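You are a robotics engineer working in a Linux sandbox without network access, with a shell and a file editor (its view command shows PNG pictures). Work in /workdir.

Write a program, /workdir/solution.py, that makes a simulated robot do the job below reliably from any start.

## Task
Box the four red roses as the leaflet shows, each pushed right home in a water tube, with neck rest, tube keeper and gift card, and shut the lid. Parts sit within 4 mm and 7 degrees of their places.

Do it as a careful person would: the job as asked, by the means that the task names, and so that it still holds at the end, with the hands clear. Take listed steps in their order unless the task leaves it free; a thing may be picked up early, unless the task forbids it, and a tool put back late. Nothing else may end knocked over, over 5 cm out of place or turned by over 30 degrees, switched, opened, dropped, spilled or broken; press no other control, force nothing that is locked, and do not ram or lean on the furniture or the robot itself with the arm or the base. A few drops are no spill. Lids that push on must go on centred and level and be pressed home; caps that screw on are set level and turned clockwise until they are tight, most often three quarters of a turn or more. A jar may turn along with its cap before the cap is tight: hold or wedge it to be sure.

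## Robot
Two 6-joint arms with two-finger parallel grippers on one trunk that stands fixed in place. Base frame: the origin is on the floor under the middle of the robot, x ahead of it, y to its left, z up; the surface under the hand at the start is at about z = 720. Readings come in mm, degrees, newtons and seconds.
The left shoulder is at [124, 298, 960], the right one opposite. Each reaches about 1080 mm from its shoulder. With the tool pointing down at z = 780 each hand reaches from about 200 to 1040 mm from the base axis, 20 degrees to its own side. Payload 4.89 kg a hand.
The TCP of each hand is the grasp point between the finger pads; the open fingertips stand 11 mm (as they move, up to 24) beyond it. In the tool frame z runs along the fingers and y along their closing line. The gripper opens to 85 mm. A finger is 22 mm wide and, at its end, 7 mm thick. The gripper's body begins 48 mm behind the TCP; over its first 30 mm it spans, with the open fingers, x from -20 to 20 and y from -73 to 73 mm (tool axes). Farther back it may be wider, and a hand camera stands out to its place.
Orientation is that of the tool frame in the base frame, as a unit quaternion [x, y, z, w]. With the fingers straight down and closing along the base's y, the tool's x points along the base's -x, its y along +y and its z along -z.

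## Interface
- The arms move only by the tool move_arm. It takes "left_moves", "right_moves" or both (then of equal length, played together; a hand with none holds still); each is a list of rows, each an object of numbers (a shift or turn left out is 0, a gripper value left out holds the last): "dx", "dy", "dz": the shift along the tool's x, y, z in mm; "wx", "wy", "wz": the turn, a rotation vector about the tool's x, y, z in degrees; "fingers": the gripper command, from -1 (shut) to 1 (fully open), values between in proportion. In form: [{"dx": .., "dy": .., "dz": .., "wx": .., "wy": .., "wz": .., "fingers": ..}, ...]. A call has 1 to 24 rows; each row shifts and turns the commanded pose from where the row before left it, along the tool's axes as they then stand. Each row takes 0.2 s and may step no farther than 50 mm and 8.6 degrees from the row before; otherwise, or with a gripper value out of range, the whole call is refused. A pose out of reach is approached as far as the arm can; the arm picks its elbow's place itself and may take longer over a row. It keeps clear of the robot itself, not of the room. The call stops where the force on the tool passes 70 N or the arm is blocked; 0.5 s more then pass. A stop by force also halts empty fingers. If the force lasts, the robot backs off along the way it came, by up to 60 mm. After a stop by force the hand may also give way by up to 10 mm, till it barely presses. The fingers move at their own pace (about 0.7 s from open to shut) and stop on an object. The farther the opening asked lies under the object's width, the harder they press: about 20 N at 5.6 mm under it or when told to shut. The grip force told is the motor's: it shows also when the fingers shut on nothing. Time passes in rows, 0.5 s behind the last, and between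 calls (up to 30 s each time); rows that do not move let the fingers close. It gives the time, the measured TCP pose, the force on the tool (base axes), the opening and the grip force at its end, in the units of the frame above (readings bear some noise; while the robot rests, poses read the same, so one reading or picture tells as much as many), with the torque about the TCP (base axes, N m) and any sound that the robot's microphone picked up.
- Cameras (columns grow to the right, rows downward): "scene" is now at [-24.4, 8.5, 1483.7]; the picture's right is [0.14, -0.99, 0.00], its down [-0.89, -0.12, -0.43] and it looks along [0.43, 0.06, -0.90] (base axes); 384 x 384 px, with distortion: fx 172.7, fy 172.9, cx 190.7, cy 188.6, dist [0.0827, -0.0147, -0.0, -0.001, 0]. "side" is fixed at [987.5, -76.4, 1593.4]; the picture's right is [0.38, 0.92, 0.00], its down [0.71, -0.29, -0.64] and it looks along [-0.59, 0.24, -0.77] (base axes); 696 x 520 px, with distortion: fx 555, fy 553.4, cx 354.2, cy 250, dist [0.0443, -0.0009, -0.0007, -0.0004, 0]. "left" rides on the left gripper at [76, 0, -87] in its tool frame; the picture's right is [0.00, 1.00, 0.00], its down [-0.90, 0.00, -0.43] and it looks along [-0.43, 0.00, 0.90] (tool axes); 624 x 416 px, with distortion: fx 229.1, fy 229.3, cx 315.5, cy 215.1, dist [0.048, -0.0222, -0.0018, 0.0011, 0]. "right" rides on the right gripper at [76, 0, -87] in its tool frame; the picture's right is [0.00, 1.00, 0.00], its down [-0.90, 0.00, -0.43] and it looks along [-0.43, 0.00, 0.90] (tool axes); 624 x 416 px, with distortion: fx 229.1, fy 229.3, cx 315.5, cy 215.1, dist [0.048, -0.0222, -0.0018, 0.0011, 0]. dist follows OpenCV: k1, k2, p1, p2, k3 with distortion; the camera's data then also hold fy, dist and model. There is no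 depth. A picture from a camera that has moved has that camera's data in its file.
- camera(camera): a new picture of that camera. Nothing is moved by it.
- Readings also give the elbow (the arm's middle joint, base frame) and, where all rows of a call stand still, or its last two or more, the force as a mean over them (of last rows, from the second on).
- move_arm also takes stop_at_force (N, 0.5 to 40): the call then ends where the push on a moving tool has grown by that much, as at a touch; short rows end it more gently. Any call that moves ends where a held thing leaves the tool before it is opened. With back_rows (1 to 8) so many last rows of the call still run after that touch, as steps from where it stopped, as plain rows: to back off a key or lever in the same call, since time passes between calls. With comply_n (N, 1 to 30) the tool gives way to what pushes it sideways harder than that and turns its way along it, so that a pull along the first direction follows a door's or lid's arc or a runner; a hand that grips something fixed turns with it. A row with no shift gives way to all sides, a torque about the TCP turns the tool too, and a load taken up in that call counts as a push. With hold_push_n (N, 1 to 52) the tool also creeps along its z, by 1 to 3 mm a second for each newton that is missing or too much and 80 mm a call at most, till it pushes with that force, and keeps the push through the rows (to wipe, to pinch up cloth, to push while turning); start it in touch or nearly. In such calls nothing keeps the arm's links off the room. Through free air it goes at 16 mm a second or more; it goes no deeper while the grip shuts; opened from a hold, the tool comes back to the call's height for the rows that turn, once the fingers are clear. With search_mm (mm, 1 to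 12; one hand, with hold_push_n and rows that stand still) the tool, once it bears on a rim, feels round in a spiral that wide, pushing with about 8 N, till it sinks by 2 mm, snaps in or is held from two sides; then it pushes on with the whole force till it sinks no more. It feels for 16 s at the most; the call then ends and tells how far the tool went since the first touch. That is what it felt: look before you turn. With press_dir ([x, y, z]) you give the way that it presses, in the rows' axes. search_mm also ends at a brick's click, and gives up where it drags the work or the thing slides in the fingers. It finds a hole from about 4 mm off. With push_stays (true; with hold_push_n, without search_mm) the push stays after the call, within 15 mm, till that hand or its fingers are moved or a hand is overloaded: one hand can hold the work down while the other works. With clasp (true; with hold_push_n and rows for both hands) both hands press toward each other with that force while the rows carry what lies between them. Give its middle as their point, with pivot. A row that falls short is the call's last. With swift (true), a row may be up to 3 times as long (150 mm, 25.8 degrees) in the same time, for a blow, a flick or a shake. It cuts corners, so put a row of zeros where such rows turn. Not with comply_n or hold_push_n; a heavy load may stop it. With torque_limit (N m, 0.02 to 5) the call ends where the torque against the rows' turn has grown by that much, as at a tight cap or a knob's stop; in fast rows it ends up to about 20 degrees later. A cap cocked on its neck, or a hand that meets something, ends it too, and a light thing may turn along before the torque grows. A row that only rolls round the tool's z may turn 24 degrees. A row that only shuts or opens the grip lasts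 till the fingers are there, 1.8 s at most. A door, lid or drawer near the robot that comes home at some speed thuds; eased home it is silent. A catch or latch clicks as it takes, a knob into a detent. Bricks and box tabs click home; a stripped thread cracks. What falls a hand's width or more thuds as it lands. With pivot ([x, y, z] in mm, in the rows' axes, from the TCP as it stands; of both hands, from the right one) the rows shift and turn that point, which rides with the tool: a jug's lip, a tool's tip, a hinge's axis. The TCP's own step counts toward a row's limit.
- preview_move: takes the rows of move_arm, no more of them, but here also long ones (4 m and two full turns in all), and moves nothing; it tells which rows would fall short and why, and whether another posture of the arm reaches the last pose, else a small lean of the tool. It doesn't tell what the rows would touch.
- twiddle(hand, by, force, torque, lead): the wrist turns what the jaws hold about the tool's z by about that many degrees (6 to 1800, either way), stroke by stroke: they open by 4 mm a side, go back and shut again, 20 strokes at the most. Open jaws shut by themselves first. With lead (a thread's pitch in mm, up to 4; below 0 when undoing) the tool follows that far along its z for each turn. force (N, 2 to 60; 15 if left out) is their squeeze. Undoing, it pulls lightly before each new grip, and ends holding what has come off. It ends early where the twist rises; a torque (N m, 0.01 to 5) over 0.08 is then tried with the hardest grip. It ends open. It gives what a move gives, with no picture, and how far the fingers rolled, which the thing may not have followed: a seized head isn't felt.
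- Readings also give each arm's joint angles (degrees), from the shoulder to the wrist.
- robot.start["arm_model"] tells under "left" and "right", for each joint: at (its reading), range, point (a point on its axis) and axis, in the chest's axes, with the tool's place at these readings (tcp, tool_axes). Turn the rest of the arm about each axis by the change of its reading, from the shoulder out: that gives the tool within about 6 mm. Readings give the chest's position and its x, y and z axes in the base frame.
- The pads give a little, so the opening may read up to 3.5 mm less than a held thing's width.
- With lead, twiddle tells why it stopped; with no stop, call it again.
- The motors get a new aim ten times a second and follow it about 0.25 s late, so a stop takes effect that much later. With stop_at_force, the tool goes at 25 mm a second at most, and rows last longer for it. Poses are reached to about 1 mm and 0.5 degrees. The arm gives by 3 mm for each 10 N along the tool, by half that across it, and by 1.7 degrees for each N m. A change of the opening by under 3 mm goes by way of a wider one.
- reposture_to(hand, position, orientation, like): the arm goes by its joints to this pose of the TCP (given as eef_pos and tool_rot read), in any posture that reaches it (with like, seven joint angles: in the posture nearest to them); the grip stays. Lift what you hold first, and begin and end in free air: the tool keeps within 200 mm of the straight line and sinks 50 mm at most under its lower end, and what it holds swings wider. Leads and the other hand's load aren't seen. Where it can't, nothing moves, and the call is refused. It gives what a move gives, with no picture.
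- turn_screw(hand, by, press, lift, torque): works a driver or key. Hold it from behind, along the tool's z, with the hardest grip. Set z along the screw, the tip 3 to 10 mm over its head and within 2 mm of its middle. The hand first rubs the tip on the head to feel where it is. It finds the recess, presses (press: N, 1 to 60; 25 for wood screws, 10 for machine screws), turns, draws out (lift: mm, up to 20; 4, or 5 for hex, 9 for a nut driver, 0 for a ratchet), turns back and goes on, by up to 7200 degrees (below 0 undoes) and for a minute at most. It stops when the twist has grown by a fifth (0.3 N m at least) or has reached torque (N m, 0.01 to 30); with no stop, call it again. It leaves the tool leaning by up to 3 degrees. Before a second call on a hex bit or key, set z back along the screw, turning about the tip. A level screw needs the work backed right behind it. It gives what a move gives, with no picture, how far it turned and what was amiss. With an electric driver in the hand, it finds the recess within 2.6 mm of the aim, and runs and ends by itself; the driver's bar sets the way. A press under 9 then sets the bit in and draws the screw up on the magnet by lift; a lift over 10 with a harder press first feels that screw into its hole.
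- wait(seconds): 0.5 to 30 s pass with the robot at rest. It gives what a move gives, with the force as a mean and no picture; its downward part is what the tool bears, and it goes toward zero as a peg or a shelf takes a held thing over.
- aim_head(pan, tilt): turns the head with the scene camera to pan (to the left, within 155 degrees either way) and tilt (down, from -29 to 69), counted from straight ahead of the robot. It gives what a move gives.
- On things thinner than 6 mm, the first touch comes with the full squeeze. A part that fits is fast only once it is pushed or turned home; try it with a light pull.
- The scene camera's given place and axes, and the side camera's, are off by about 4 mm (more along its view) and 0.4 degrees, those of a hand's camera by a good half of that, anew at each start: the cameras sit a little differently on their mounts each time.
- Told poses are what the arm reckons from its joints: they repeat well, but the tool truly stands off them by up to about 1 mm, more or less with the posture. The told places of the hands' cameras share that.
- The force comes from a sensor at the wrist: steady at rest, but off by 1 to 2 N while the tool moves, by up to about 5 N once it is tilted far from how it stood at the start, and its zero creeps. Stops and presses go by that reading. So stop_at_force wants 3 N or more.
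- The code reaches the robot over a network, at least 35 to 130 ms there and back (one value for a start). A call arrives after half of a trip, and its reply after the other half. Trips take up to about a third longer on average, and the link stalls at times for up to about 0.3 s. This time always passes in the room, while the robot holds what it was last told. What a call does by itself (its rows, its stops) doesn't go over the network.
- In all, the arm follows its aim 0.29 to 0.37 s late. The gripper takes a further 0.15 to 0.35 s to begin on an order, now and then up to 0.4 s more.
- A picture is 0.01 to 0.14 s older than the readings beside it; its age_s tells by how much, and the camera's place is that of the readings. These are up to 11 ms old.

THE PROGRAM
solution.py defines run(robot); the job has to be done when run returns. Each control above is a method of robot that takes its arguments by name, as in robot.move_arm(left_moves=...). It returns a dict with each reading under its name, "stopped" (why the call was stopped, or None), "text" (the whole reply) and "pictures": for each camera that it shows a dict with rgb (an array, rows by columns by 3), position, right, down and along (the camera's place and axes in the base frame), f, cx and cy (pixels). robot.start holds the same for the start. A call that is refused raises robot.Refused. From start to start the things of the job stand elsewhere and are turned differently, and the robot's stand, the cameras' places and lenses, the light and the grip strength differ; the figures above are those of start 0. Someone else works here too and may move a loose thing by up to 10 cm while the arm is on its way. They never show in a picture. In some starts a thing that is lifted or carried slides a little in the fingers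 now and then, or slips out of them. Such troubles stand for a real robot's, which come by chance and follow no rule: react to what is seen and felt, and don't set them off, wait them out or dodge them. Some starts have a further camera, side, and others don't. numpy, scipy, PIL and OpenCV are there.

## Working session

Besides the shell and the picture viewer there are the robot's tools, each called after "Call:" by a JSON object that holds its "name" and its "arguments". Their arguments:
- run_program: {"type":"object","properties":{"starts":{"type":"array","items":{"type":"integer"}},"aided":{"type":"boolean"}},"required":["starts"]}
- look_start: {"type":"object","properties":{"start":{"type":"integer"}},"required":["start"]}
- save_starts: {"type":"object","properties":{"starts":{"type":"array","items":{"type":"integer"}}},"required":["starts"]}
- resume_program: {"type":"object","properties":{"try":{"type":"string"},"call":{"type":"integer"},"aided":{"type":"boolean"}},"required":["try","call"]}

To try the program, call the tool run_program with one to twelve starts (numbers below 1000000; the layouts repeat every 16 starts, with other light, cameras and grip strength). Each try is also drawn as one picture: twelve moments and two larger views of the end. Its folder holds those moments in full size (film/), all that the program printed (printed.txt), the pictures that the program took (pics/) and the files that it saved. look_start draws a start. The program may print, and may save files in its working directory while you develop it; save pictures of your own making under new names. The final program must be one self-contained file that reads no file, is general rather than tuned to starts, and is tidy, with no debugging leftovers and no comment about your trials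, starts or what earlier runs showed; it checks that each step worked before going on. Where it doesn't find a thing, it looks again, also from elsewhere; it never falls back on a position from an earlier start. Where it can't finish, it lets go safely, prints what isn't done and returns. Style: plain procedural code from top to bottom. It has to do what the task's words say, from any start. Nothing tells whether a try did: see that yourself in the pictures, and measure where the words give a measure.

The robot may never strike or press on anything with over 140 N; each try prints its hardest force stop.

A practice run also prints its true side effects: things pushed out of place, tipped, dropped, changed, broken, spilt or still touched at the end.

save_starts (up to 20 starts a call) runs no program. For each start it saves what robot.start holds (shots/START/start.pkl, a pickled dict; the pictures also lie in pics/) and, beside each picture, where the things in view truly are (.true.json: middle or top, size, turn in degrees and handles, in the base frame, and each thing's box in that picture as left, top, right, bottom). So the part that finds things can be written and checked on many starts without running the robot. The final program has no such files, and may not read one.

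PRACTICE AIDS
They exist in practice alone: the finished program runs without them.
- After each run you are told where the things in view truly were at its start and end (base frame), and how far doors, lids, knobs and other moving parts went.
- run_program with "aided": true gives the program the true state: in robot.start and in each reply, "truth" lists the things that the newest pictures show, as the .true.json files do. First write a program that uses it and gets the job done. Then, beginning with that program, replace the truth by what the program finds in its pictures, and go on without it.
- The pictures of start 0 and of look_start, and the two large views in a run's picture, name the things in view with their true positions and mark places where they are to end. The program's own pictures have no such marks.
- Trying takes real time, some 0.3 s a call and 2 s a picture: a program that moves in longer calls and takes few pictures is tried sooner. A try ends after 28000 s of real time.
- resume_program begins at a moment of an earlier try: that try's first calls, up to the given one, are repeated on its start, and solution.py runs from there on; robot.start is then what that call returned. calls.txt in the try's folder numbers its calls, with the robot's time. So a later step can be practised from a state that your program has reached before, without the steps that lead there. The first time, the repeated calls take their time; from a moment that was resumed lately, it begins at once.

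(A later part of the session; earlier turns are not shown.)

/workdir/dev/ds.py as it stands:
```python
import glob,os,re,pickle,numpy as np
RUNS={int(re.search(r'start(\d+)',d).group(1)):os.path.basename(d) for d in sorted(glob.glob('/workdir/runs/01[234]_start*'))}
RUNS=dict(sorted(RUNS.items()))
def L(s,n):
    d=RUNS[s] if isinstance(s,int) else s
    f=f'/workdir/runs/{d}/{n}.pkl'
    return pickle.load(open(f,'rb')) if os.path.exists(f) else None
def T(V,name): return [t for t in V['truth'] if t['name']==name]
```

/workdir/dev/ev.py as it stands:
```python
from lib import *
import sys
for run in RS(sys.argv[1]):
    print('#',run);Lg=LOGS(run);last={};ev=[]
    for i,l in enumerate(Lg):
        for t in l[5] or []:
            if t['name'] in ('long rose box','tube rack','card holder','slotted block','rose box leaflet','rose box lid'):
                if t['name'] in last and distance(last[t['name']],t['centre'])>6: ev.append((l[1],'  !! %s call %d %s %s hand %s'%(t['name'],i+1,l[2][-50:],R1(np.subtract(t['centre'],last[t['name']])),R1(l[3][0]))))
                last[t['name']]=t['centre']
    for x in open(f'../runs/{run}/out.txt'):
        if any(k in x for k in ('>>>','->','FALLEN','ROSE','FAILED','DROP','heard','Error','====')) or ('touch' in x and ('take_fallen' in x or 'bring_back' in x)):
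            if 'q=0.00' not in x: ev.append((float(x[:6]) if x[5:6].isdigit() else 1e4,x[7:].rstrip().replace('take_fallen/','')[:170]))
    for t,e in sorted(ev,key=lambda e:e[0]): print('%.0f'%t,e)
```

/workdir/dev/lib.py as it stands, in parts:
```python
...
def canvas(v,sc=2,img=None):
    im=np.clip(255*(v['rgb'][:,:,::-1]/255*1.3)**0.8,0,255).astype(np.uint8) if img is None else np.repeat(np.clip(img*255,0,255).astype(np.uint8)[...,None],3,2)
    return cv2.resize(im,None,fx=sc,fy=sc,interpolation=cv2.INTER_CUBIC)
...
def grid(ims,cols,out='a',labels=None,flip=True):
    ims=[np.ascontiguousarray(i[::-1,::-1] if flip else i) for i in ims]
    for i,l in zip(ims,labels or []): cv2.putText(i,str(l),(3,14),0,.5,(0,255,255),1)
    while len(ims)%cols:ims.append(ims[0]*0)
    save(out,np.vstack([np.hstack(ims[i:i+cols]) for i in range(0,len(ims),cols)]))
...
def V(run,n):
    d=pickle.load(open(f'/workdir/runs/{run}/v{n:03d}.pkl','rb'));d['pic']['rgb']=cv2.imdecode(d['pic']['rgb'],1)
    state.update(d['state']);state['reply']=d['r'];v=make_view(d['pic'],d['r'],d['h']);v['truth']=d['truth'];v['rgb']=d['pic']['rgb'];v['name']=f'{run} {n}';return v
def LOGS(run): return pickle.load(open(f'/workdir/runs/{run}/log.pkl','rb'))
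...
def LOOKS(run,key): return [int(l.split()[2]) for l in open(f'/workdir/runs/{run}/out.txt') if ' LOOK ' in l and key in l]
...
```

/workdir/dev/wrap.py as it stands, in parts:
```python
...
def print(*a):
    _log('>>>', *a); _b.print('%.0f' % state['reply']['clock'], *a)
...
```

```bash
cd /workdir/dev; python ev.py '032_*' | grep -v -E "snap|=== (box|neck)" | cut -c1-150 | awk '/ROSE/{ if ($0 ~ /yaw (-?[0-2]) / && $0 ~ /False/) next } {print}' | head -300
```

```text
# 032_start0
55   !! slotted block call 36 take_part/draw_forward/move/move/play/play 25.0 -1.0 0.0 hand 248.5 176.8 788.7
111 ===== rose 1
146 DROP at row 4 of 16 take_rose/move/move from 356.0 -80.9 93.0
150    heard: thud, thud, thud, thud take_rose/move/move/play
152   MOVE FAILED take_rose 384.5 91.1 967.4 at 383.9 92.1 967.5 None []
152 >>> rose 1: it slipped out of the fingers.
299 ===== rose 2
354 DROP at row 14 of 15 take_rose/move/move from 311.7 -83.8 93.0
360   MOVE FAILED take_rose 384.3 90.3 969.8 at 384.2 89.8 970.3 None []
360 >>> rose 2: it slipped out of the fingers.
393   ROSE 264.0 True tip -166.4 51.1 30.6 head 71.5 47.4 32.6 yaw -92 | short err 0.2 1.3 -1.7
446 >>> rose 2: it has moved.
485   ROSE 264.0 True tip -166.0 50.8 32.0 head 71.9 46.6 33.8 yaw -92 | short err 0.7 1.9 -3.0
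640 ===== rose 3
666 >>> rose 3: no such rose is in sight.
692 >>> rose 3: no such rose is in sight.
717 >>> rose 3: no such rose is in sight.
767 >>> rose 3: no such rose is in sight.
# 032_start1
113 ===== rose 1
150 DROP at row 15 of 16 take_rose/move/move from 375.4 -87.1 94.0
155    heard: thud take_rose/move/move/play
156   MOVE FAILED take_rose 384.1 -39.5 967.6 at 383.9 -39.0 965.9 None []
156 >>> rose 1: it slipped out of the fingers.
188   ROSE 264.0 False tip 110.0 -16.4 11.9 head -123.7 -17.7 57.0 yaw 89 | short err -0.4 -0.1 0.1
188   -> bring_back 110.0 -16.4 11.9
235   touch gather_rose/bring_back/bring_back left 0.3 0.3 -2.2
317 ===== rose 2
356 DROP at row 3 of 11 push_into_tube/move/move from 20.3 10.4 252.8
359    heard: thud push_into_tube/move/move/play
360   MOVE FAILED push_into_tube 287.4 207.2 948.6 at 287.5 206.8 947.1 None []
360 >>> rose 2: it slipped out of the fingers.
393   ROSE 264.0 True tip -163.5 49.3 31.8 head 74.5 49.8 31.1 yaw -91 | short err -0.9 0.2 -1.4
504   MOVE FAILED lay_rose 392.2 43.9 803.8 at 394.5 43.7 819.8 stopped in row 2 (right hand): the force on the tool passed its limit at 83 N (the rea
504 >>> rose 2: the arm could not get there.
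554   ROSE 334.0 True tip 247.3 -196.0 9.1 head 241.1 111.6 23.6 yaw 0 | long  err 0.1 0.6 -1.0
554   ROSE 264.0 True tip -165.2 49.8 30.3 head 72.8 49.7 30.4 yaw -91 | short err 0.0 -0.0 -0.3
635   MOVE FAILED lay_rose 391.9 44.9 801.7 at 393.1 45.0 817.0 None []
635 >>> rose 2: the arm could not get there.
637   MOVE FAILED let_go/put_back 393.1 45.0 866.7 at 393.0 43.9 837.1 None []
637 >>> The right hand could not be cleared: the arm could not get there.
698 >>> rose 2: no such rose is in sight.
# 032_start2
89 ===== rose 1
130 DROP at row 5 of 11 push_into_tube/move/move from 18.3 -44.9 249.2
134    heard: thud push_into_tube/move/move/play
135   MOVE FAILED push_into_tube 429.8 262.0 948.3 at 428.9 261.0 947.9 None []
135 >>> rose 1: it slipped out of the fingers.
171   ROSE 264.0 False tip 2.6 -62.4 23.2 head -221.7 -1.9 75.1 yaw 77 | short err -6.5 0.8 1.5
171   -> bring_back 2.6 -62.4 23.2
216   touch gather_rose/bring_back/bring_back left -0.1 0.4 -1.7
306 ===== rose 2
342 DROP at row 3 of 15 take_rose/move/move from 309.7 -105.2 93.3
346    heard: thud take_rose/move/move/play
347   MOVE FAILED take_rose 483.0 -8.6 969.6 at 484.2 -8.9 969.8 None []
347 >>> rose 2: it slipped out of the fingers.
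381   ROSE 264.0 True tip -162.3 51.3 30.5 head 75.7 50.5 31.0 yaw -88 | short err -0.9 0.3 -0.8
490 ===== rose 3
529 DROP at row 2 of 11 push_into_tube/move/move from 18.4 -45.8 248.8
533   MOVE FAILED push_into_tube 522.4 249.0 947.6 at 521.4 249.0 948.2 None []
533 >>> rose 3: it slipped out of the fingers.
569   ROSE 264.0 False tip 22.8 -157.5 71.6 head -150.2 5.6 60.6 yaw 48 | short err -0.8 0.1 0.5
569   ROSE 264.0 True tip -162.5 50.7 31.1 head 75.5 51.2 30.7 yaw -88 | short err -0.7 0.1 -0.9
569   ROSE 334.0 True tip -165.3 15.5 30.8 head 142.7 15.9 29.8 yaw -88 | long  err 0.1 0.4 -0.2
569   -> bring_back 22.8 -157.5 71.6
700 ===== rose 4
756 DROP at row 8 of 14 take_rose/move/move from 242.2 -103.7 93.0
759    heard: thud, thud take_rose/move/move/play
760   MOVE FAILED take_rose 483.2 -8.6 969.6 at 482.3 -8.3 969.9 None []
760 >>> rose 4: it slipped out of the fingers.
795   ROSE 264.0 True tip -164.5 -17.6 31.6 head 73.5 -18.3 31.1 yaw -88 | short err -0.7 0.1 -1.3
795   ROSE 334.0 True tip -164.8 15.0 34.0 head 143.2 15.8 27.6 yaw -88 | long  err -0.4 0.7 -0.5
795   ROSE 264.0 True tip -162.4 49.4 31.5 head 75.6 51.7 29.7 yaw -88 | short err -0.7 0.4 -0.5
# 032_start3
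82 ===== rose 1
125 DROP at row 0 of 11 push_into_tube/move/move from 19.7 -9.6 247.8
128    heard: thud push_into_tube/move/move/play
130   MOVE FAILED push_into_tube 335.4 299.9 947.4 at 335.4 299.0 946.1 None []
130 >>> rose 1: it slipped out of the fingers.
165   ROSE 264.0 False tip 94.5 -59.6 38.3 head -130.2 16.7 57.2 yaw 72 | short err -1.3 -0.7 -0.7
165   -> bring_back 94.5 -59.6 38.3
209   touch gather_rose/bring_back/bring_back left -0.9 0.6 -3.4
297 ===== rose 2
332 DROP at row 12 of 15 take_rose/move/move from 320.3 -66.7 92.8
336   !! card holder call 204 take_rose/move/move/play -71.0 1.0 0.0 hand 383.6 50.2 970.3
337   MOVE FAILED take_rose 384.0 50.6 969.3 at 383.7 50.2 970.4 None []
337 >>> rose 2: it slipped out of the fingers.
370   ROSE 334.0 False tip 124.1 -227.9 37.7 head 97.9 73.0 98.1 yaw 6 | long  err -8.4 0.1 0.2
370   ROSE 264.0 True tip -164.0 51.1 31.2 head 74.0 51.4 29.5 yaw -89 | short err -0.6 0.8 -0.3
370   -> bring_back 124.1 -227.9 37.7
410   touch gather_rose/bring_back/bring_back left -0.2 0.7 -2.2
495 ===== rose 3
529   MOVE FAILED take_rose 311.7 -207.4 776.6 at 311.7 -207.2 776.2 None []
529 >>> rose 3: it slipped out of the fingers.
563   ROSE 334.0 True tip -164.7 16.5 36.2 head 143.1 15.7 25.5 yaw -89 | long  err -0.4 0.5 0.6
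563   ROSE 264.0 True tip -164.0 50.9 31.9 head 74.0 50.9 31.1 yaw -89 | short err -0.6 1.1 -1.4
617 DROP at row 6 of 14 take_rose/move/move from 275.9 -68.8 93.3
620    heard: thud, thud take_rose/move/move/play
622   MOVE FAILED take_rose 385.2 50.6 968.1 at 384.0 51.4 967.3 None []
622 >>> rose 3: it slipped out of the fingers.
656   ROSE 334.0 True tip -164.4 16.5 36.3 head 143.3 16.3 25.0 yaw -89 | long  err -0.6 0.2 0.8
656   ROSE 264.0 True tip -163.4 51.1 31.5 head 74.6 50.3 33.6 yaw -89 | short err -1.3 1.4 -2.7
714 >>> rose 3: it has moved.
779 >>> rose 3: no such rose is in sight.
# 032_start4
84 ===== rose 1
122 DROP at row 9 of 16 take_rose/move/move from 364.9 -118.2 93.6
126    heard: thud take_rose/move/move/play
126   MOVE FAILED take_rose 471.7 -104.1 968.0 at 471.5 -103.0 967.3 None []
126 >>> rose 1: it slipped out of the fingers.
158   ROSE 334.0 False tip 326.2 -234.9 3.0 head 341.2 72.2 22.4 yaw -5 | long  err -1.7 0.8 -0.4
158   ROSE 264.0 False tip 319.9 -167.6 3.3 head 296.1 68.3 23.9 yaw 3 | short err -1.6 -0.1 -0.6
158   -> bring_back 326.2 -234.9 3.0
201   touch gather_rose/bring_back/bring_back left -1.0 0.4 -2.8
287 ===== rose 2
320 DROP at row 6 of 16 take_rose/move/move from 364.8 -100.8 92.8
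324    heard: thud take_rose/move/move/play
325   MOVE FAILED take_rose 470.2 -104.1 969.7 at 469.2 -103.2 968.5 None []
325 >>> rose 2: it slipped out of the fingers.
357   ROSE 334.0 False tip 351.7 -208.6 4.6 head 272.5 88.5 22.3 yaw 12 | long  err -1.8 -0.3 -0.1
357   ROSE 264.0 False tip 281.7 -240.8 3.1 head 249.4 -5.9 24.0 yaw 5 | short err -1.8 -0.3 -0.5
357   ROSE 334.0 False tip 245.8 -239.7 2.8 head 214.4 65.9 24.9 yaw 3 | long  err -1.9 -0.6 -0.7
357   ROSE 264.0 True tip -164.0 49.5 31.9 head 74.0 50.6 32.7 yaw -92 | short err -0.5 1.1 -2.4
413 >>> rose 2: it has slid in the fingers.
462   ROSE 334.0 False tip 352.7 -211.7 5.3 head 273.1 85.3 23.0 yaw 12 | long  err -1.4 0.3 -0.8
462   ROSE 264.0 False tip 281.7 -241.1 3.6 head 249.7 -6.1 24.5 yaw 5 | short err -1.6 -0.2 -1.1
462   ROSE 334.0 False tip 245.9 -240.2 2.9 head 214.0 65.2 27.5 yaw 3 | long  err -1.5 -0.9 -2.2
462   ROSE 264.0 True tip -164.0 49.2 32.4 head 74.0 51.1 31.6 yaw -92 | short err -0.5 1.0 -2.0
559 ===== rose 3
599 DROP at row 2 of 12 push_into_tube/move/move from 22.5 -43.6 248.3
602    heard: thud, thud push_into_tube/move/move/play
604   MOVE FAILED push_into_tube 364.1 156.2 947.7 at 363.9 157.0 946.2 None []
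604 >>> rose 3: it slipped out of the fingers.
638   ROSE 334.0 False tip 244.7 -242.2 2.4 head 217.9 63.9 23.4 yaw 3 | long  err -0.8 0.5 -0.7
638   ROSE 264.0 False tip 3.8 -56.7 14.0 head -216.4 6.9 78.0 yaw 71 | short err -2.7 -0.3 -0.8
638   ROSE 334.0 True tip -165.6 16.6 35.3 head 142.2 16.2 24.7 yaw -93 | long  err 0.2 0.9 0.4
638   ROSE 264.0 True tip -165.2 50.1 31.0 head 72.8 49.7 30.8 yaw -93 | short err 1.2 1.0 -0.9
638   -> bring_back 3.8 -56.7 14.0
682   touch gather_rose/bring_back/bring_back left -1.1 0.5 -3.9
764 ===== rose 4
822 DROP at row 0 of 11 push_into_tube/move/move from 22.3 -44.7 250.1
825    heard: thud push_into_tube/move/move/play
826   MOVE FAILED push_into_tube 408.9 160.4 948.5 at 408.9 160.3 949.1 None []
826 >>> rose 4: it slipped out of the fingers.
859   ROSE 334.0 False tip 100.5 -202.2 79.9 head -145.2 -17.3 63.1 yaw 51 | long  err -0.4 0.1 -1.8
859   ROSE 264.0 True tip -165.1 48.9 31.6 head 72.9 49.0 33.4 yaw -92 | short err 1.1 0.9 -2.6
859   ROSE 334.0 True tip -166.3 16.4 34.5 head 141.5 16.9 24.0 yaw -92 | long  err 0.8 0.6 1.2
859   ROSE 264.0 True tip -165.7 -20.0 33.7 head 72.3 -16.8 28.1 yaw -92 | short err 0.7 0.9 -0.6
859   ROSE 264.0 False tip 57.8 -15.6 30.8 head -179.9 -26.2 31.5 yaw 90 | short err -41.1 -2.4 -1.1
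859   -> bring_back 57.8 -15.6 30.8
900   touch gather_rose/bring_back/bring_back left 1.4 -0.4 -7.2
901 >>> rose 4: the fingers met something.
936   ROSE 334.0 False tip 98.6 -204.9 81.0 head -142.8 -14.4 64.5 yaw 49 | long  err -0.2 0.6 -3.1
936   ROSE 264.0 True tip -164.7 49.9 32.3 head 73.3 51.2 30.0 yaw -92 | short err 0.7 0.2 -1.0
936   ROSE 334.0 True tip -166.4 17.5 34.7 head 141.6 17.6 29.2 yaw -92 | long  err 0.9 0.7 -1.7
936   ROSE 264.0 True tip -164.1 -16.7 31.5 head 73.9 -16.8 31.4 yaw -92 | short err -1.1 1.5 -1.4
936   -> bring_back 98.6 -204.9 81.0
988   touch gather_rose/bring_back/bring_back left -0.4 -0.3 -6.1
# 032_start5
82 ===== rose 1
123 DROP at row 15 of 16 take_rose/move/move from 353.8 -72.5 93.1
127    heard: thud take_rose/move/move/play
129   MOVE FAILED take_rose 385.8 91.4 968.4 at 385.9 91.5 968.1 None []
129 >>> rose 1: it slipped out of the fingers.
163   ROSE 264.0 False tip 78.7 -62.5 42.5 head -146.4 13.9 55.4 yaw 72 | short err -1.0 -1.5 -1.6
163   -> bring_back 78.7 -62.5 42.5
205   touch gather_rose/bring_back/bring_back left 0.2 -0.0 -4.4
280 >>> rose 1: the box has moved.
358   ROSE 264.0 True tip 354.1 -175.8 8.5 head 352.2 61.6 24.7 yaw 1 | short err 0.3 0.0 -1.5
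423 ===== rose 2
462 DROP at row 5 of 15 take_rose/move/move from 310.2 -71.2 93.3
467    heard: thud take_rose/move/move/play
469   MOVE FAILED take_rose 384.3 91.4 969.9 at 383.6 91.7 969.7 None []
469 >>> rose 2: it slipped out of the fingers.
503   ROSE 264.0 True tip -164.5 49.3 30.9 head 73.5 49.8 31.5 yaw -89 | short err 0.4 1.5 -1.2
610 ===== rose 3
652 DROP at row 7 of 11 push_into_tube/move/move from 20.2 -17.4 248.8
657   MOVE FAILED push_into_tube 406.2 348.1 948.0 at 405.8 347.6 946.6 None []
657 >>> rose 3: it slipped out of the fingers.
693   ROSE 334.0 True tip -164.9 16.0 35.3 head 143.0 14.2 27.2 yaw -90 | long  err 0.2 1.4 -0.9
693   ROSE 264.0 True tip -163.7 48.0 31.7 head 74.3 48.3 31.5 yaw -89 | short err -0.6 1.7 -1.6
739 >>> rose 3: it is out of reach.
774   ROSE 334.0 True tip -164.8 16.2 34.5 head 143.1 14.7 26.4 yaw -90 | long  err 0.1 1.1 -0.1
774   ROSE 264.0 True tip -164.2 48.2 31.5 head 73.8 49.0 28.6 yaw -89 | short err -0.2 1.2 0.1
827 >>> rose 3: it has moved.
894 >>> rose 3: it is out of reach.
# 032_start6
55   !! slotted block call 35 take_part/draw_forward/move/move/play/play 28.0 0.0 0.0 hand 248.1 238.1 788.5
118 ===== rose 1
157 DROP at row 8 of 16 take_rose/move/move from 356.3 -120.0 93.4
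161    heard: thud, thud, thud take_rose/move/move/play
162   MOVE FAILED take_rose 386.1 90.2 969.0 at 386.4 89.8 968.9 None []
162 >>> rose 1: it slipped out of the fingers.
309 ===== rose 2
368 DROP at row 11 of 15 take_rose/move/move from 313.8 -120.6 93.7
372    heard: thud take_rose/move/move/play
374   MOVE FAILED take_rose 383.3 90.2 970.3 at 381.5 90.8 971.1 None []
374 >>> rose 2: it slipped out of the fingers.
406   ROSE 334.0 False tip 244.9 -93.0 78.1 head -44.5 -0.2 27.8 yaw 71 | long  err -0.4 -0.6 1.1
406   ROSE 264.0 True tip -166.1 48.8 32.9 head 71.9 49.2 34.9 yaw -92 | short err -1.2 1.4 -4.0
406   -> bring_back 244.9 -93.0 78.1
448   touch gather_rose/bring_back/bring_back left -0.6 -0.0 -1.5
551 ===== rose 3
578 >>> rose 3: no such rose is in sight.
605 >>> rose 3: no such rose is in sight.
631 >>> rose 3: no such rose is in sight.
682 >>> rose 3: no such rose is in sight.
# 032_start7
82 ===== rose 1
125 DROP at row 5 of 11 push_into_tube/move/move from 20.0 -45.5 247.2
128    heard: thud push_into_tube/move/move/play
130   MOVE FAILED push_into_tube 346.9 296.3 948.2 at 347.6 296.1 948.3 None []
130 >>> rose 1: it slipped out of the fingers.
165   ROSE 264.0 False tip -3.3 -47.8 9.3 head -222.7 13.4 78.6 yaw 74 | short err -8.8 -0.8 0.9
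165   -> bring_back -3.3 -47.8 9.3
211   touch gather_rose/bring_back/bring_back left -0.4 0.1 -2.6
298 ===== rose 2
336 DROP at row 3 of 15 take_rose/move/move from 309.5 -127.9 93.9
340    heard: thud, thud take_rose/move/move/play
341   MOVE FAILED take_rose 414.2 38.6 970.0 at 413.4 38.4 970.2 None []
341 >>> rose 2: it slipped out of the fingers.
375   ROSE 264.0 True tip -165.3 50.7 30.6 head 72.7 51.1 31.6 yaw -90 | short err -0.3 -0.0 -1.2
509 ===== rose 3
570 DROP at row 5 of 11 push_into_tube/move/move from 20.4 -44.5 248.6
573    heard: thud push_into_tube/move/move/play
574   MOVE FAILED push_into_tube 439.6 303.3 948.3 at 440.1 303.1 948.0 None []
574 >>> rose 3: it slipped out of the fingers.
610   ROSE 264.0 False tip -4.3 -90.8 65.8 head -222.8 3.6 63.3 yaw 66 | short err -2.0 -0.9 2.6
610   ROSE 334.0 True tip -167.5 16.9 36.0 head 140.2 16.2 22.8 yaw -90 | long  err 2.1 0.5 2.2
610   ROSE 264.0 True tip -166.4 49.9 32.1 head 71.5 51.5 30.1 yaw -90 | short err 0.9 1.1 -1.0
610   -> bring_back -4.3 -90.8 65.8
655   touch gather_rose/bring_back/bring_back left -0.3 -0.0 -0.5
759 ===== rose 4
786 >>> rose 4: no such rose is in sight.
812 >>> rose 4: no such rose is in sight.
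838 >>> rose 4: no such rose is in sight.
890 >>> rose 4: no such rose is in sight.
# 032_start8
87 ===== rose 1
124 DROP at row 6 of 16 take_rose/move/move from 366.1 -97.8 92.9
129    heard: thud, thud take_rose/move/move/play
131   MOVE FAILED take_rose 440.6 1.5 968.0 at 439.7 1.5 968.4 None []
131 >>> rose 1: it slipped out of the fingers.
268 ===== rose 2
304 DROP at row 10 of 15 take_rose/move/move from 321.9 -101.0 93.7
309    heard: thud take_rose/move/move/play
311   MOVE FAILED take_rose 441.3 0.6 971.2 at 440.5 0.9 971.9 None []
311 >>> rose 2: it slipped out of the fingers.
345   ROSE 334.0 False tip 260.8 -84.4 83.1 head -39.9 -43.4 30.7 yaw 81 | long  err -2.8 -1.1 -2.2
345   ROSE 264.0 True tip -168.2 49.5 33.6 head 69.8 51.2 29.7 yaw -91 | short err 2.8 2.2 -1.4
345   -> bring_back 260.8 -84.4 83.1
373   touch gather_rose/bring_back/bring_back left -0.7 -1.5 -6.7
374 >>> rose 2: the fingers met something.
413   ROSE 334.0 False tip 262.5 -85.7 82.0 head -38.3 -43.9 30.3 yaw 81 | long  err -1.3 -0.7 -1.2
413   ROSE 264.0 True tip -167.4 49.4 30.8 head 70.6 51.2 28.3 yaw -91 | short err 2.0 1.2 0.6
413   -> bring_back 262.5 -85.7 82.0
455   touch gather_rose/bring_back/bring_back left -0.5 -0.2 -3.8
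481 >>> rose 2: it has moved.
587 >>> rose 2: it has slid in the fingers.
# 032_start9
81 ===== rose 1
118 DROP at row 10 of 16 take_rose/move/move from 371.0 -85.0 93.4
122    heard: thud take_rose/move/move/play
124   MOVE FAILED take_rose 400.5 0.4 968.6 at 400.8 0.9 968.8 None []
124 >>> rose 1: it slipped out of the fingers.
199 >>> rose 1: the fingers met something.
323 ===== rose 2
360 DROP at row 8 of 11 push_into_tube/move/move from 22.3 -43.5 249.0
363    heard: thud push_into_tube/move/move/play
365   MOVE FAILED push_into_tube 382.0 251.1 948.5 at 381.4 250.1 948.8 None []
365 >>> rose 2: it slipped out of the fingers.
399   ROSE 264.0 False tip 202.6 -137.1 15.6 head 286.2 85.5 24.5 yaw -25 | short err 0.6 1.1 -0.6
399   ROSE 264.0 True tip -165.3 50.3 31.0 head 72.7 50.1 29.5 yaw -94 | short err -0.4 2.6 -0.2
399   -> bring_back 202.6 -137.1 15.6
436   touch gather_rose/bring_back/bring_back left -0.8 -0.2 -4.4
466 >>> rose 2: it is out of reach.
499   ROSE 264.0 True tip -165.3 50.3 31.1 head 72.7 50.6 28.5 yaw -94 | short err -0.4 2.3 0.4
593   MOVE FAILED lay_rose/hover_over_box 466.8 83.8 818.5 at 467.4 82.3 830.6 None []
593 >>> rose 2: the arm could not get there.
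595   MOVE FAILED let_go/put_back 467.4 82.3 868.5 at 467.1 83.7 856.1 None []
595 >>> The right hand could not be cleared: the arm could not get there.
629   MOVE FAILED inspect 473.6 127.8 843.0 at 474.6 128.0 855.3 None []
629 >>> rose 2: the arm could not get there.
630   MOVE FAILED let_go 474.6 128.0 920.0 at 473.9 128.1 907.7 None []
630 >>> The right hand could not be cleared: the arm could not get there.
# 032_start10
80 ===== rose 1
119 DROP at row 8 of 17 take_rose/move/move from 372.4 -121.6 93.6
123    heard: thud take_rose/move/move/play
124   MOVE FAILED take_rose 527.0 2.7 968.6 at 528.1 3.3 967.3 None []
124 >>> rose 1: it slipped out of the fingers.
157   ROSE 264.0 False tip 325.5 -198.2 15.1 head 211.4 10.4 26.2 yaw 26 | short err -0.5 0.6 -0.2
157   -> bring_back 325.5 -198.2 15.1
189 >>> rose 1: the fingers did not close on it.
225   ROSE 264.0 False tip 329.5 -200.4 15.3 head 213.3 7.1 25.2 yaw 27 | short err 3.3 -0.5 -0.9
225   -> bring_back 329.5 -200.4 15.3
256 >>> rose 1: the fingers did not close on it.
327 >>> rose 1: the fingers met something.
# 032_start13
```

```bash
cd /workdir/dev && awk '$1>413 && $1<600' ../runs/032_start8/out.txt | grep -v -E "find_tube|note_homes" | cut -c1-150 | head -50; awk '$1>157 && $1<330' ../runs/032_start10/out.txt | grep -v -E "find_tube|note_homes" | cut -c1-150| head -40; python - <<'E'
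from lib import *
for l in LOGS('032_start10'):
    if 'bring_back/grip' in l[2]: print(l[1],l[2],l[4])
for r in (0,1,5,9): print(r,LOOKS(f'032_start{r}','gather_rose'))
E
```

```text
 436.5 LOOK 50 gather_rose/bring_back/bring_back call 257
 436.5   fit gather_rose/bring_back/bring_back/fit_rose q=0.87 d -0.3 -0.5 -0.4 a 0.4 @ 394.9 -240.4 801.6
 454.7   touch gather_rose/bring_back/bring_back left -0.5 -0.2 -3.8 
 464.4 LOOK 51 find_rose call 271
 464.4   fit find_rose/find_roses/fit_new_rose/fit_rose q=1.00 d -3.9 -3.0 -0.0 a 0.8 @ 278.9 -302.4 722.7
 464.4   fit find_rose/find_roses/fit_new_rose/fit_rose q=1.00 d -4.0 1.0 0.0 a 1.0 @ 264.5 -215.1 722.7
 464.4   fit find_rose/find_roses/fit_new_rose/fit_rose q=0.97 d -1.9 -2.5 -0.0 a 0.5 @ 264.8 -257.8 722.8
 478.4 LOOK 53 take_rose/measure_rose call 279
 480.9 LOOK 54 take_rose/measure_rose call 282
 480.9   fit take_rose/measure_rose/fit_rose q=0.00 d 0.0 0.0 0.0 a 0.0 @ 278.9 -302.4 722.7
 480.9   fit take_rose/measure_rose/fit_rose q=0.40 d 0.0 1.1 0.1 a 0.5 @ 278.8 -301.3 722.9
 480.9   fit take_rose/measure_rose/fit_rose q=0.00 d 0.0 0.0 0.0 a 0.0 @ 278.8 -301.3 723.0
 480.9    lying_cut_end 30.0
 480.9 >>> rose 2: it has moved.
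 491.1 LOOK 55 find_box call 289
 491.1   fit find_box/fit_box q=0.98 d -1.0 -0.9 0.0 a 1.0 @ 483.1 21.0 720.0
 498.6 LOOK 56 find_box call 293
 503.7 LOOK 57 find_box call 296
 508.7 LOOK 58 find_box call 299
 508.7   fit find_box/fit_box q=0.79 d -0.4 1.6 0.0 a 0.2 @ 484.7 21.4 720.0
 518.3 LOOK 59 inspect call 304
 518.3   fit inspect/box_stays/fit_box q=0.90 d 0.0 0.0 0.0 a 0.4 @ 484.8 21.4 720.0
 518.3   fit inspect/box_stays/fit_box q=0.90 d 0.0 0.0 0.0 a 0.4 @ 484.8 21.3 720.0
 518.3   fit tube_offset q=0.13 d -5.5 -2.5 0.0 a 0.8 @ 502.6 191.0 750.5
 518.3    tube_offset inf inf
 526.4 LOOK 60 find_rose call 309
 526.4   fit find_rose/find_roses/fit_new_rose/fit_rose q=0.99 d -3.9 -0.3 -0.0 a 0.6 @ 264.8 -215.3 722.7
 526.4   fit find_rose/find_roses/fit_new_rose/fit_rose q=0.97 d -2.2 -2.7 -0.0 a 1.1 @ 265.0 -257.4 722.8
 529.8 LOOK 61 find_rose call 312
 529.8   fit find_rose/find_roses/fit_new_rose/fit_rose q=1.00 d -6.5 -3.9 0.0 a 0.6 @ 265.2 -215.2 722.6
 529.8   fit find_rose/find_roses/fit_new_rose/fit_rose q=0.95 d -4.2 -0.8 -0.0 a 0.0 @ 265.5 -257.4 722.6
 533.7 LOOK 62 find_rose call 315
 533.7   fit find_rose/find_roses/fit_new_rose/fit_rose q=1.00 d -3.0 1.4 0.0 a 1.0 @ 265.0 -214.3 722.8
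 533.7   fit find_rose/find_roses/fit_new_rose/fit_rose q=0.97 d 4.6 -1.2 0.0 a 0.1 @ 265.5 -256.0 723.4
 538.0 LOOK 63 find_rose call 318
 538.0   fit find_rose/find_roses/fit_new_rose/fit_rose q=0.89 d -1.2 -2.0 -0.0 a 1.3 @ 264.6 -258.3 722.9
 543.2 LOOK 64 find_rose call 321
 543.2   fit find_rose/find_roses/fit_new_rose/fit_rose q=0.92 d -0.4 -2.9 -0.0 a 0.6 @ 266.5 -256.6 723.0
 543.2   fit find_rose/find_roses/fit_new_rose/fit_rose q=0.85 d -2.8 0.2 -0.0 a 0.3 @ 266.5 -214.2 722.8
 548.0 LOOK 65 find_rose call 324
 548.0   fit find_rose/find_roses/fit_new_rose/fit_rose q=0.97 d -9.1 -1.4 -0.0 a 0.5 @ 264.4 -215.2 722.4
 548.0   fit find_rose/find_roses/fit_new_rose/fit_rose q=0.94 d -6.2 -0.3 -0.0 a 0.1 @ 264.8 -257.3 722.5
 561.8 LOOK 67 take_rose/measure_rose call 332
 564.2 LOOK 68 take_rose/measure_rose call 335
 564.2   fit take_rose/measure_rose/fit_rose q=0.90 d 0.0 1.1 0.0 a 0.2 @ 264.8 -214.3 722.7
 564.2   fit take_rose/measure_rose/fit_rose q=0.87 d 0.0 0.1 -0.5 a 1.1 @ 264.8 -214.2 722.2
 564.2   fit take_rose/measure_rose/fit_rose q=0.80 d 0.0 -0.0 -0.0 a 0.0 @ 264.8 -214.2 723.0
 564.2    lying_cut_end 0.0
 573.3   touch take_rose left -1.5 0.4 -3.1 
 578.2 LOOK 69 take_rose call 346
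 181.2 LOOK 21 gather_rose/bring_back/bring_back call 111
 181.2   fit gather_rose/bring_back/bring_back/fit_rose q=0.69 d 0.0 0.4 0.6 a 0.2 @ 358.0 -292.7 735.6
 189.2 >>> rose 1: the fingers did not close on it.
 200.8 LOOK 22 inspect call 122
 200.8   fit inspect/box_stays/fit_box q=0.93 d 0.0 -0.7 0.0 a 0.1 @ 570.8 22.7 720.0
 200.8   fit inspect/box_stays/fit_box q=0.93 d 0.0 -0.8 0.0 a 0.1 @ 570.7 22.7 720.0
 200.8   fit tube_offset q=0.13 d -5.3 -1.0 0.0 a 0.0 @ 629.5 189.9 750.5
 200.8    tube_offset inf inf
 208.9 LOOK 23 gather_rose call 127
 212.0 LOOK 24 gather_rose call 130
 215.1 LOOK 25 gather_rose call 133
 218.4 LOOK 26 gather_rose call 136
 221.5 LOOK 27 gather_rose call 139
 224.6 LOOK 28 gather_rose call 142
 224.6   ROSE 264.0 False tip 290.2 -243.5 3.6 head 281.8 -6.5 24.0 yaw -1 | short err -0.2 0.2 -0.9
 224.6   ROSE 334.0 False tip 334.3 -241.6 3.5 head 322.3 65.6 22.6 yaw -0 | long  err 0.8 1.2 -0.9
 224.6   ROSE 334.0 False tip 253.6 -244.8 3.1 head 239.4 62.2 23.0 yaw -0 | long  err 0.2 1.2 -0.9
 224.6   ROSE 264.0 False tip 253.3 -237.4 3.6 head 242.0 -0.2 19.1 yaw 0 | long  err 27.8 1.1 -1.0
 224.6   ROSE 264.0 False tip 329.5 -200.4 15.3 head 213.3 7.1 25.2 yaw 27 | short err 3.3 -0.5 -0.9
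 224.6   -> bring_back 329.5 -200.4 15.3
 249.0 LOOK 29 gather_rose/bring_back/bring_back call 146
 249.0   fit gather_rose/bring_back/bring_back/fit_rose q=0.70 d 0.1 0.3 0.3 a 0.3 @ 355.8 -296.6 735.7
 256.5 >>> rose 1: the fingers did not close on it.
 266.2 LOOK 30 find_box call 157
 266.2   fit find_box/fit_box q=0.96 d -0.4 2.9 0.0 a 2.7 @ 570.9 20.4 720.0
 273.7 LOOK 31 find_box call 161
 278.6 LOOK 32 find_box call 164
 283.5 LOOK 33 find_box call 167
 283.5   fit find_box/fit_box q=0.93 d -2.6 0.6 0.0 a 0.0 @ 571.7 23.0 720.0
 292.9 LOOK 34 inspect call 172
 292.9   fit inspect/box_stays/fit_box q=0.93 d 0.0 -0.8 0.0 a 0.1 @ 570.9 23.0 720.0
 292.9   fit inspect/box_stays/fit_box q=0.93 d 0.0 -0.8 0.0 a 0.1 @ 570.9 23.0 720.0
 292.9   fit tube_offset q=0.11 d -4.3 -0.7 0.0 a 0.2 @ 630.0 189.2 750.5
 292.9    tube_offset inf inf
 300.8 LOOK 35 find_rose call 177
 300.8   fit find_rose/find_roses/fit_new_rose/fit_rose q=0.74 d -6.3 -0.1 0.0 a 0.2 @ 356.4 -297.1 722.5
 300.8   fit find_rose/find_roses/fit_new_rose/fit_rose q=0.94 d -1.7 -1.5 -0.0 a 0.7 @ 316.1 -258.8 722.9
 300.8   fit find_rose/find_roses/fit_new_rose/fit_rose q=0.90 d -3.7 0.7 -0.0 a 0.7 @ 317.3 -231.0 722.8
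 300.8   fit find_rose/find_roses/fit_new_rose/fit_rose q=0.94 d -3.2 -0.8 -0.0 a 0.1 @ 315.2 -301.9 722.8
 313.6 LOOK 37 take_rose/measure_rose call 185
187.2 gather_rose/bring_back/bring_back/grip/play/play 7.2
189.2 gather_rose/bring_back/bring_back/grip/set_gap/play/play 18.5
255.2 gather_rose/bring_back/bring_back/grip/play/play 8.4
256.5 gather_rose/bring_back/bring_back/grip/set_gap/play/play 18.0
0 [18, 19, 20, 21, 22, 23, 49, 50, 51, 52, 53, 54, 65, 66, 67, 68, 69, 70]
1 [18, 19, 20, 21, 22, 23, 24, 39, 40, 41, 42, 43, 44, 59, 60, 61, 62, 63, 64]
5 [15, 16, 17, 18, 19, 20, 21, 34, 35, 36, 37, 38, 39, 51, 52, 53, 54, 55, 56, 72, 73, 74, 75, 76, 77, 85, 86, 87, 88, 89, 90]
9 [15, 16, 17, 18, 19, 20, 26, 27, 28, 29, 30, 31, 46, 47, 48, 49, 50, 51, 52, 60, 61, 62, 63, 64, 65]
```

```bash
cd /workdir/dev && python - <<'E'
from lib import *
ims=[];lab=[]
for r,ns in ((8,(51,53,54)),(10,(21,23,29)),(1,(41,42,43)),(9,(29,30,31))):
    for n in ns: ims.append(canvas(V(f'032_start{r}',n),1));lab.append(f'{r} {n}')
grid(ims,3,labels=lab)
E
```

```text
(no output)
```

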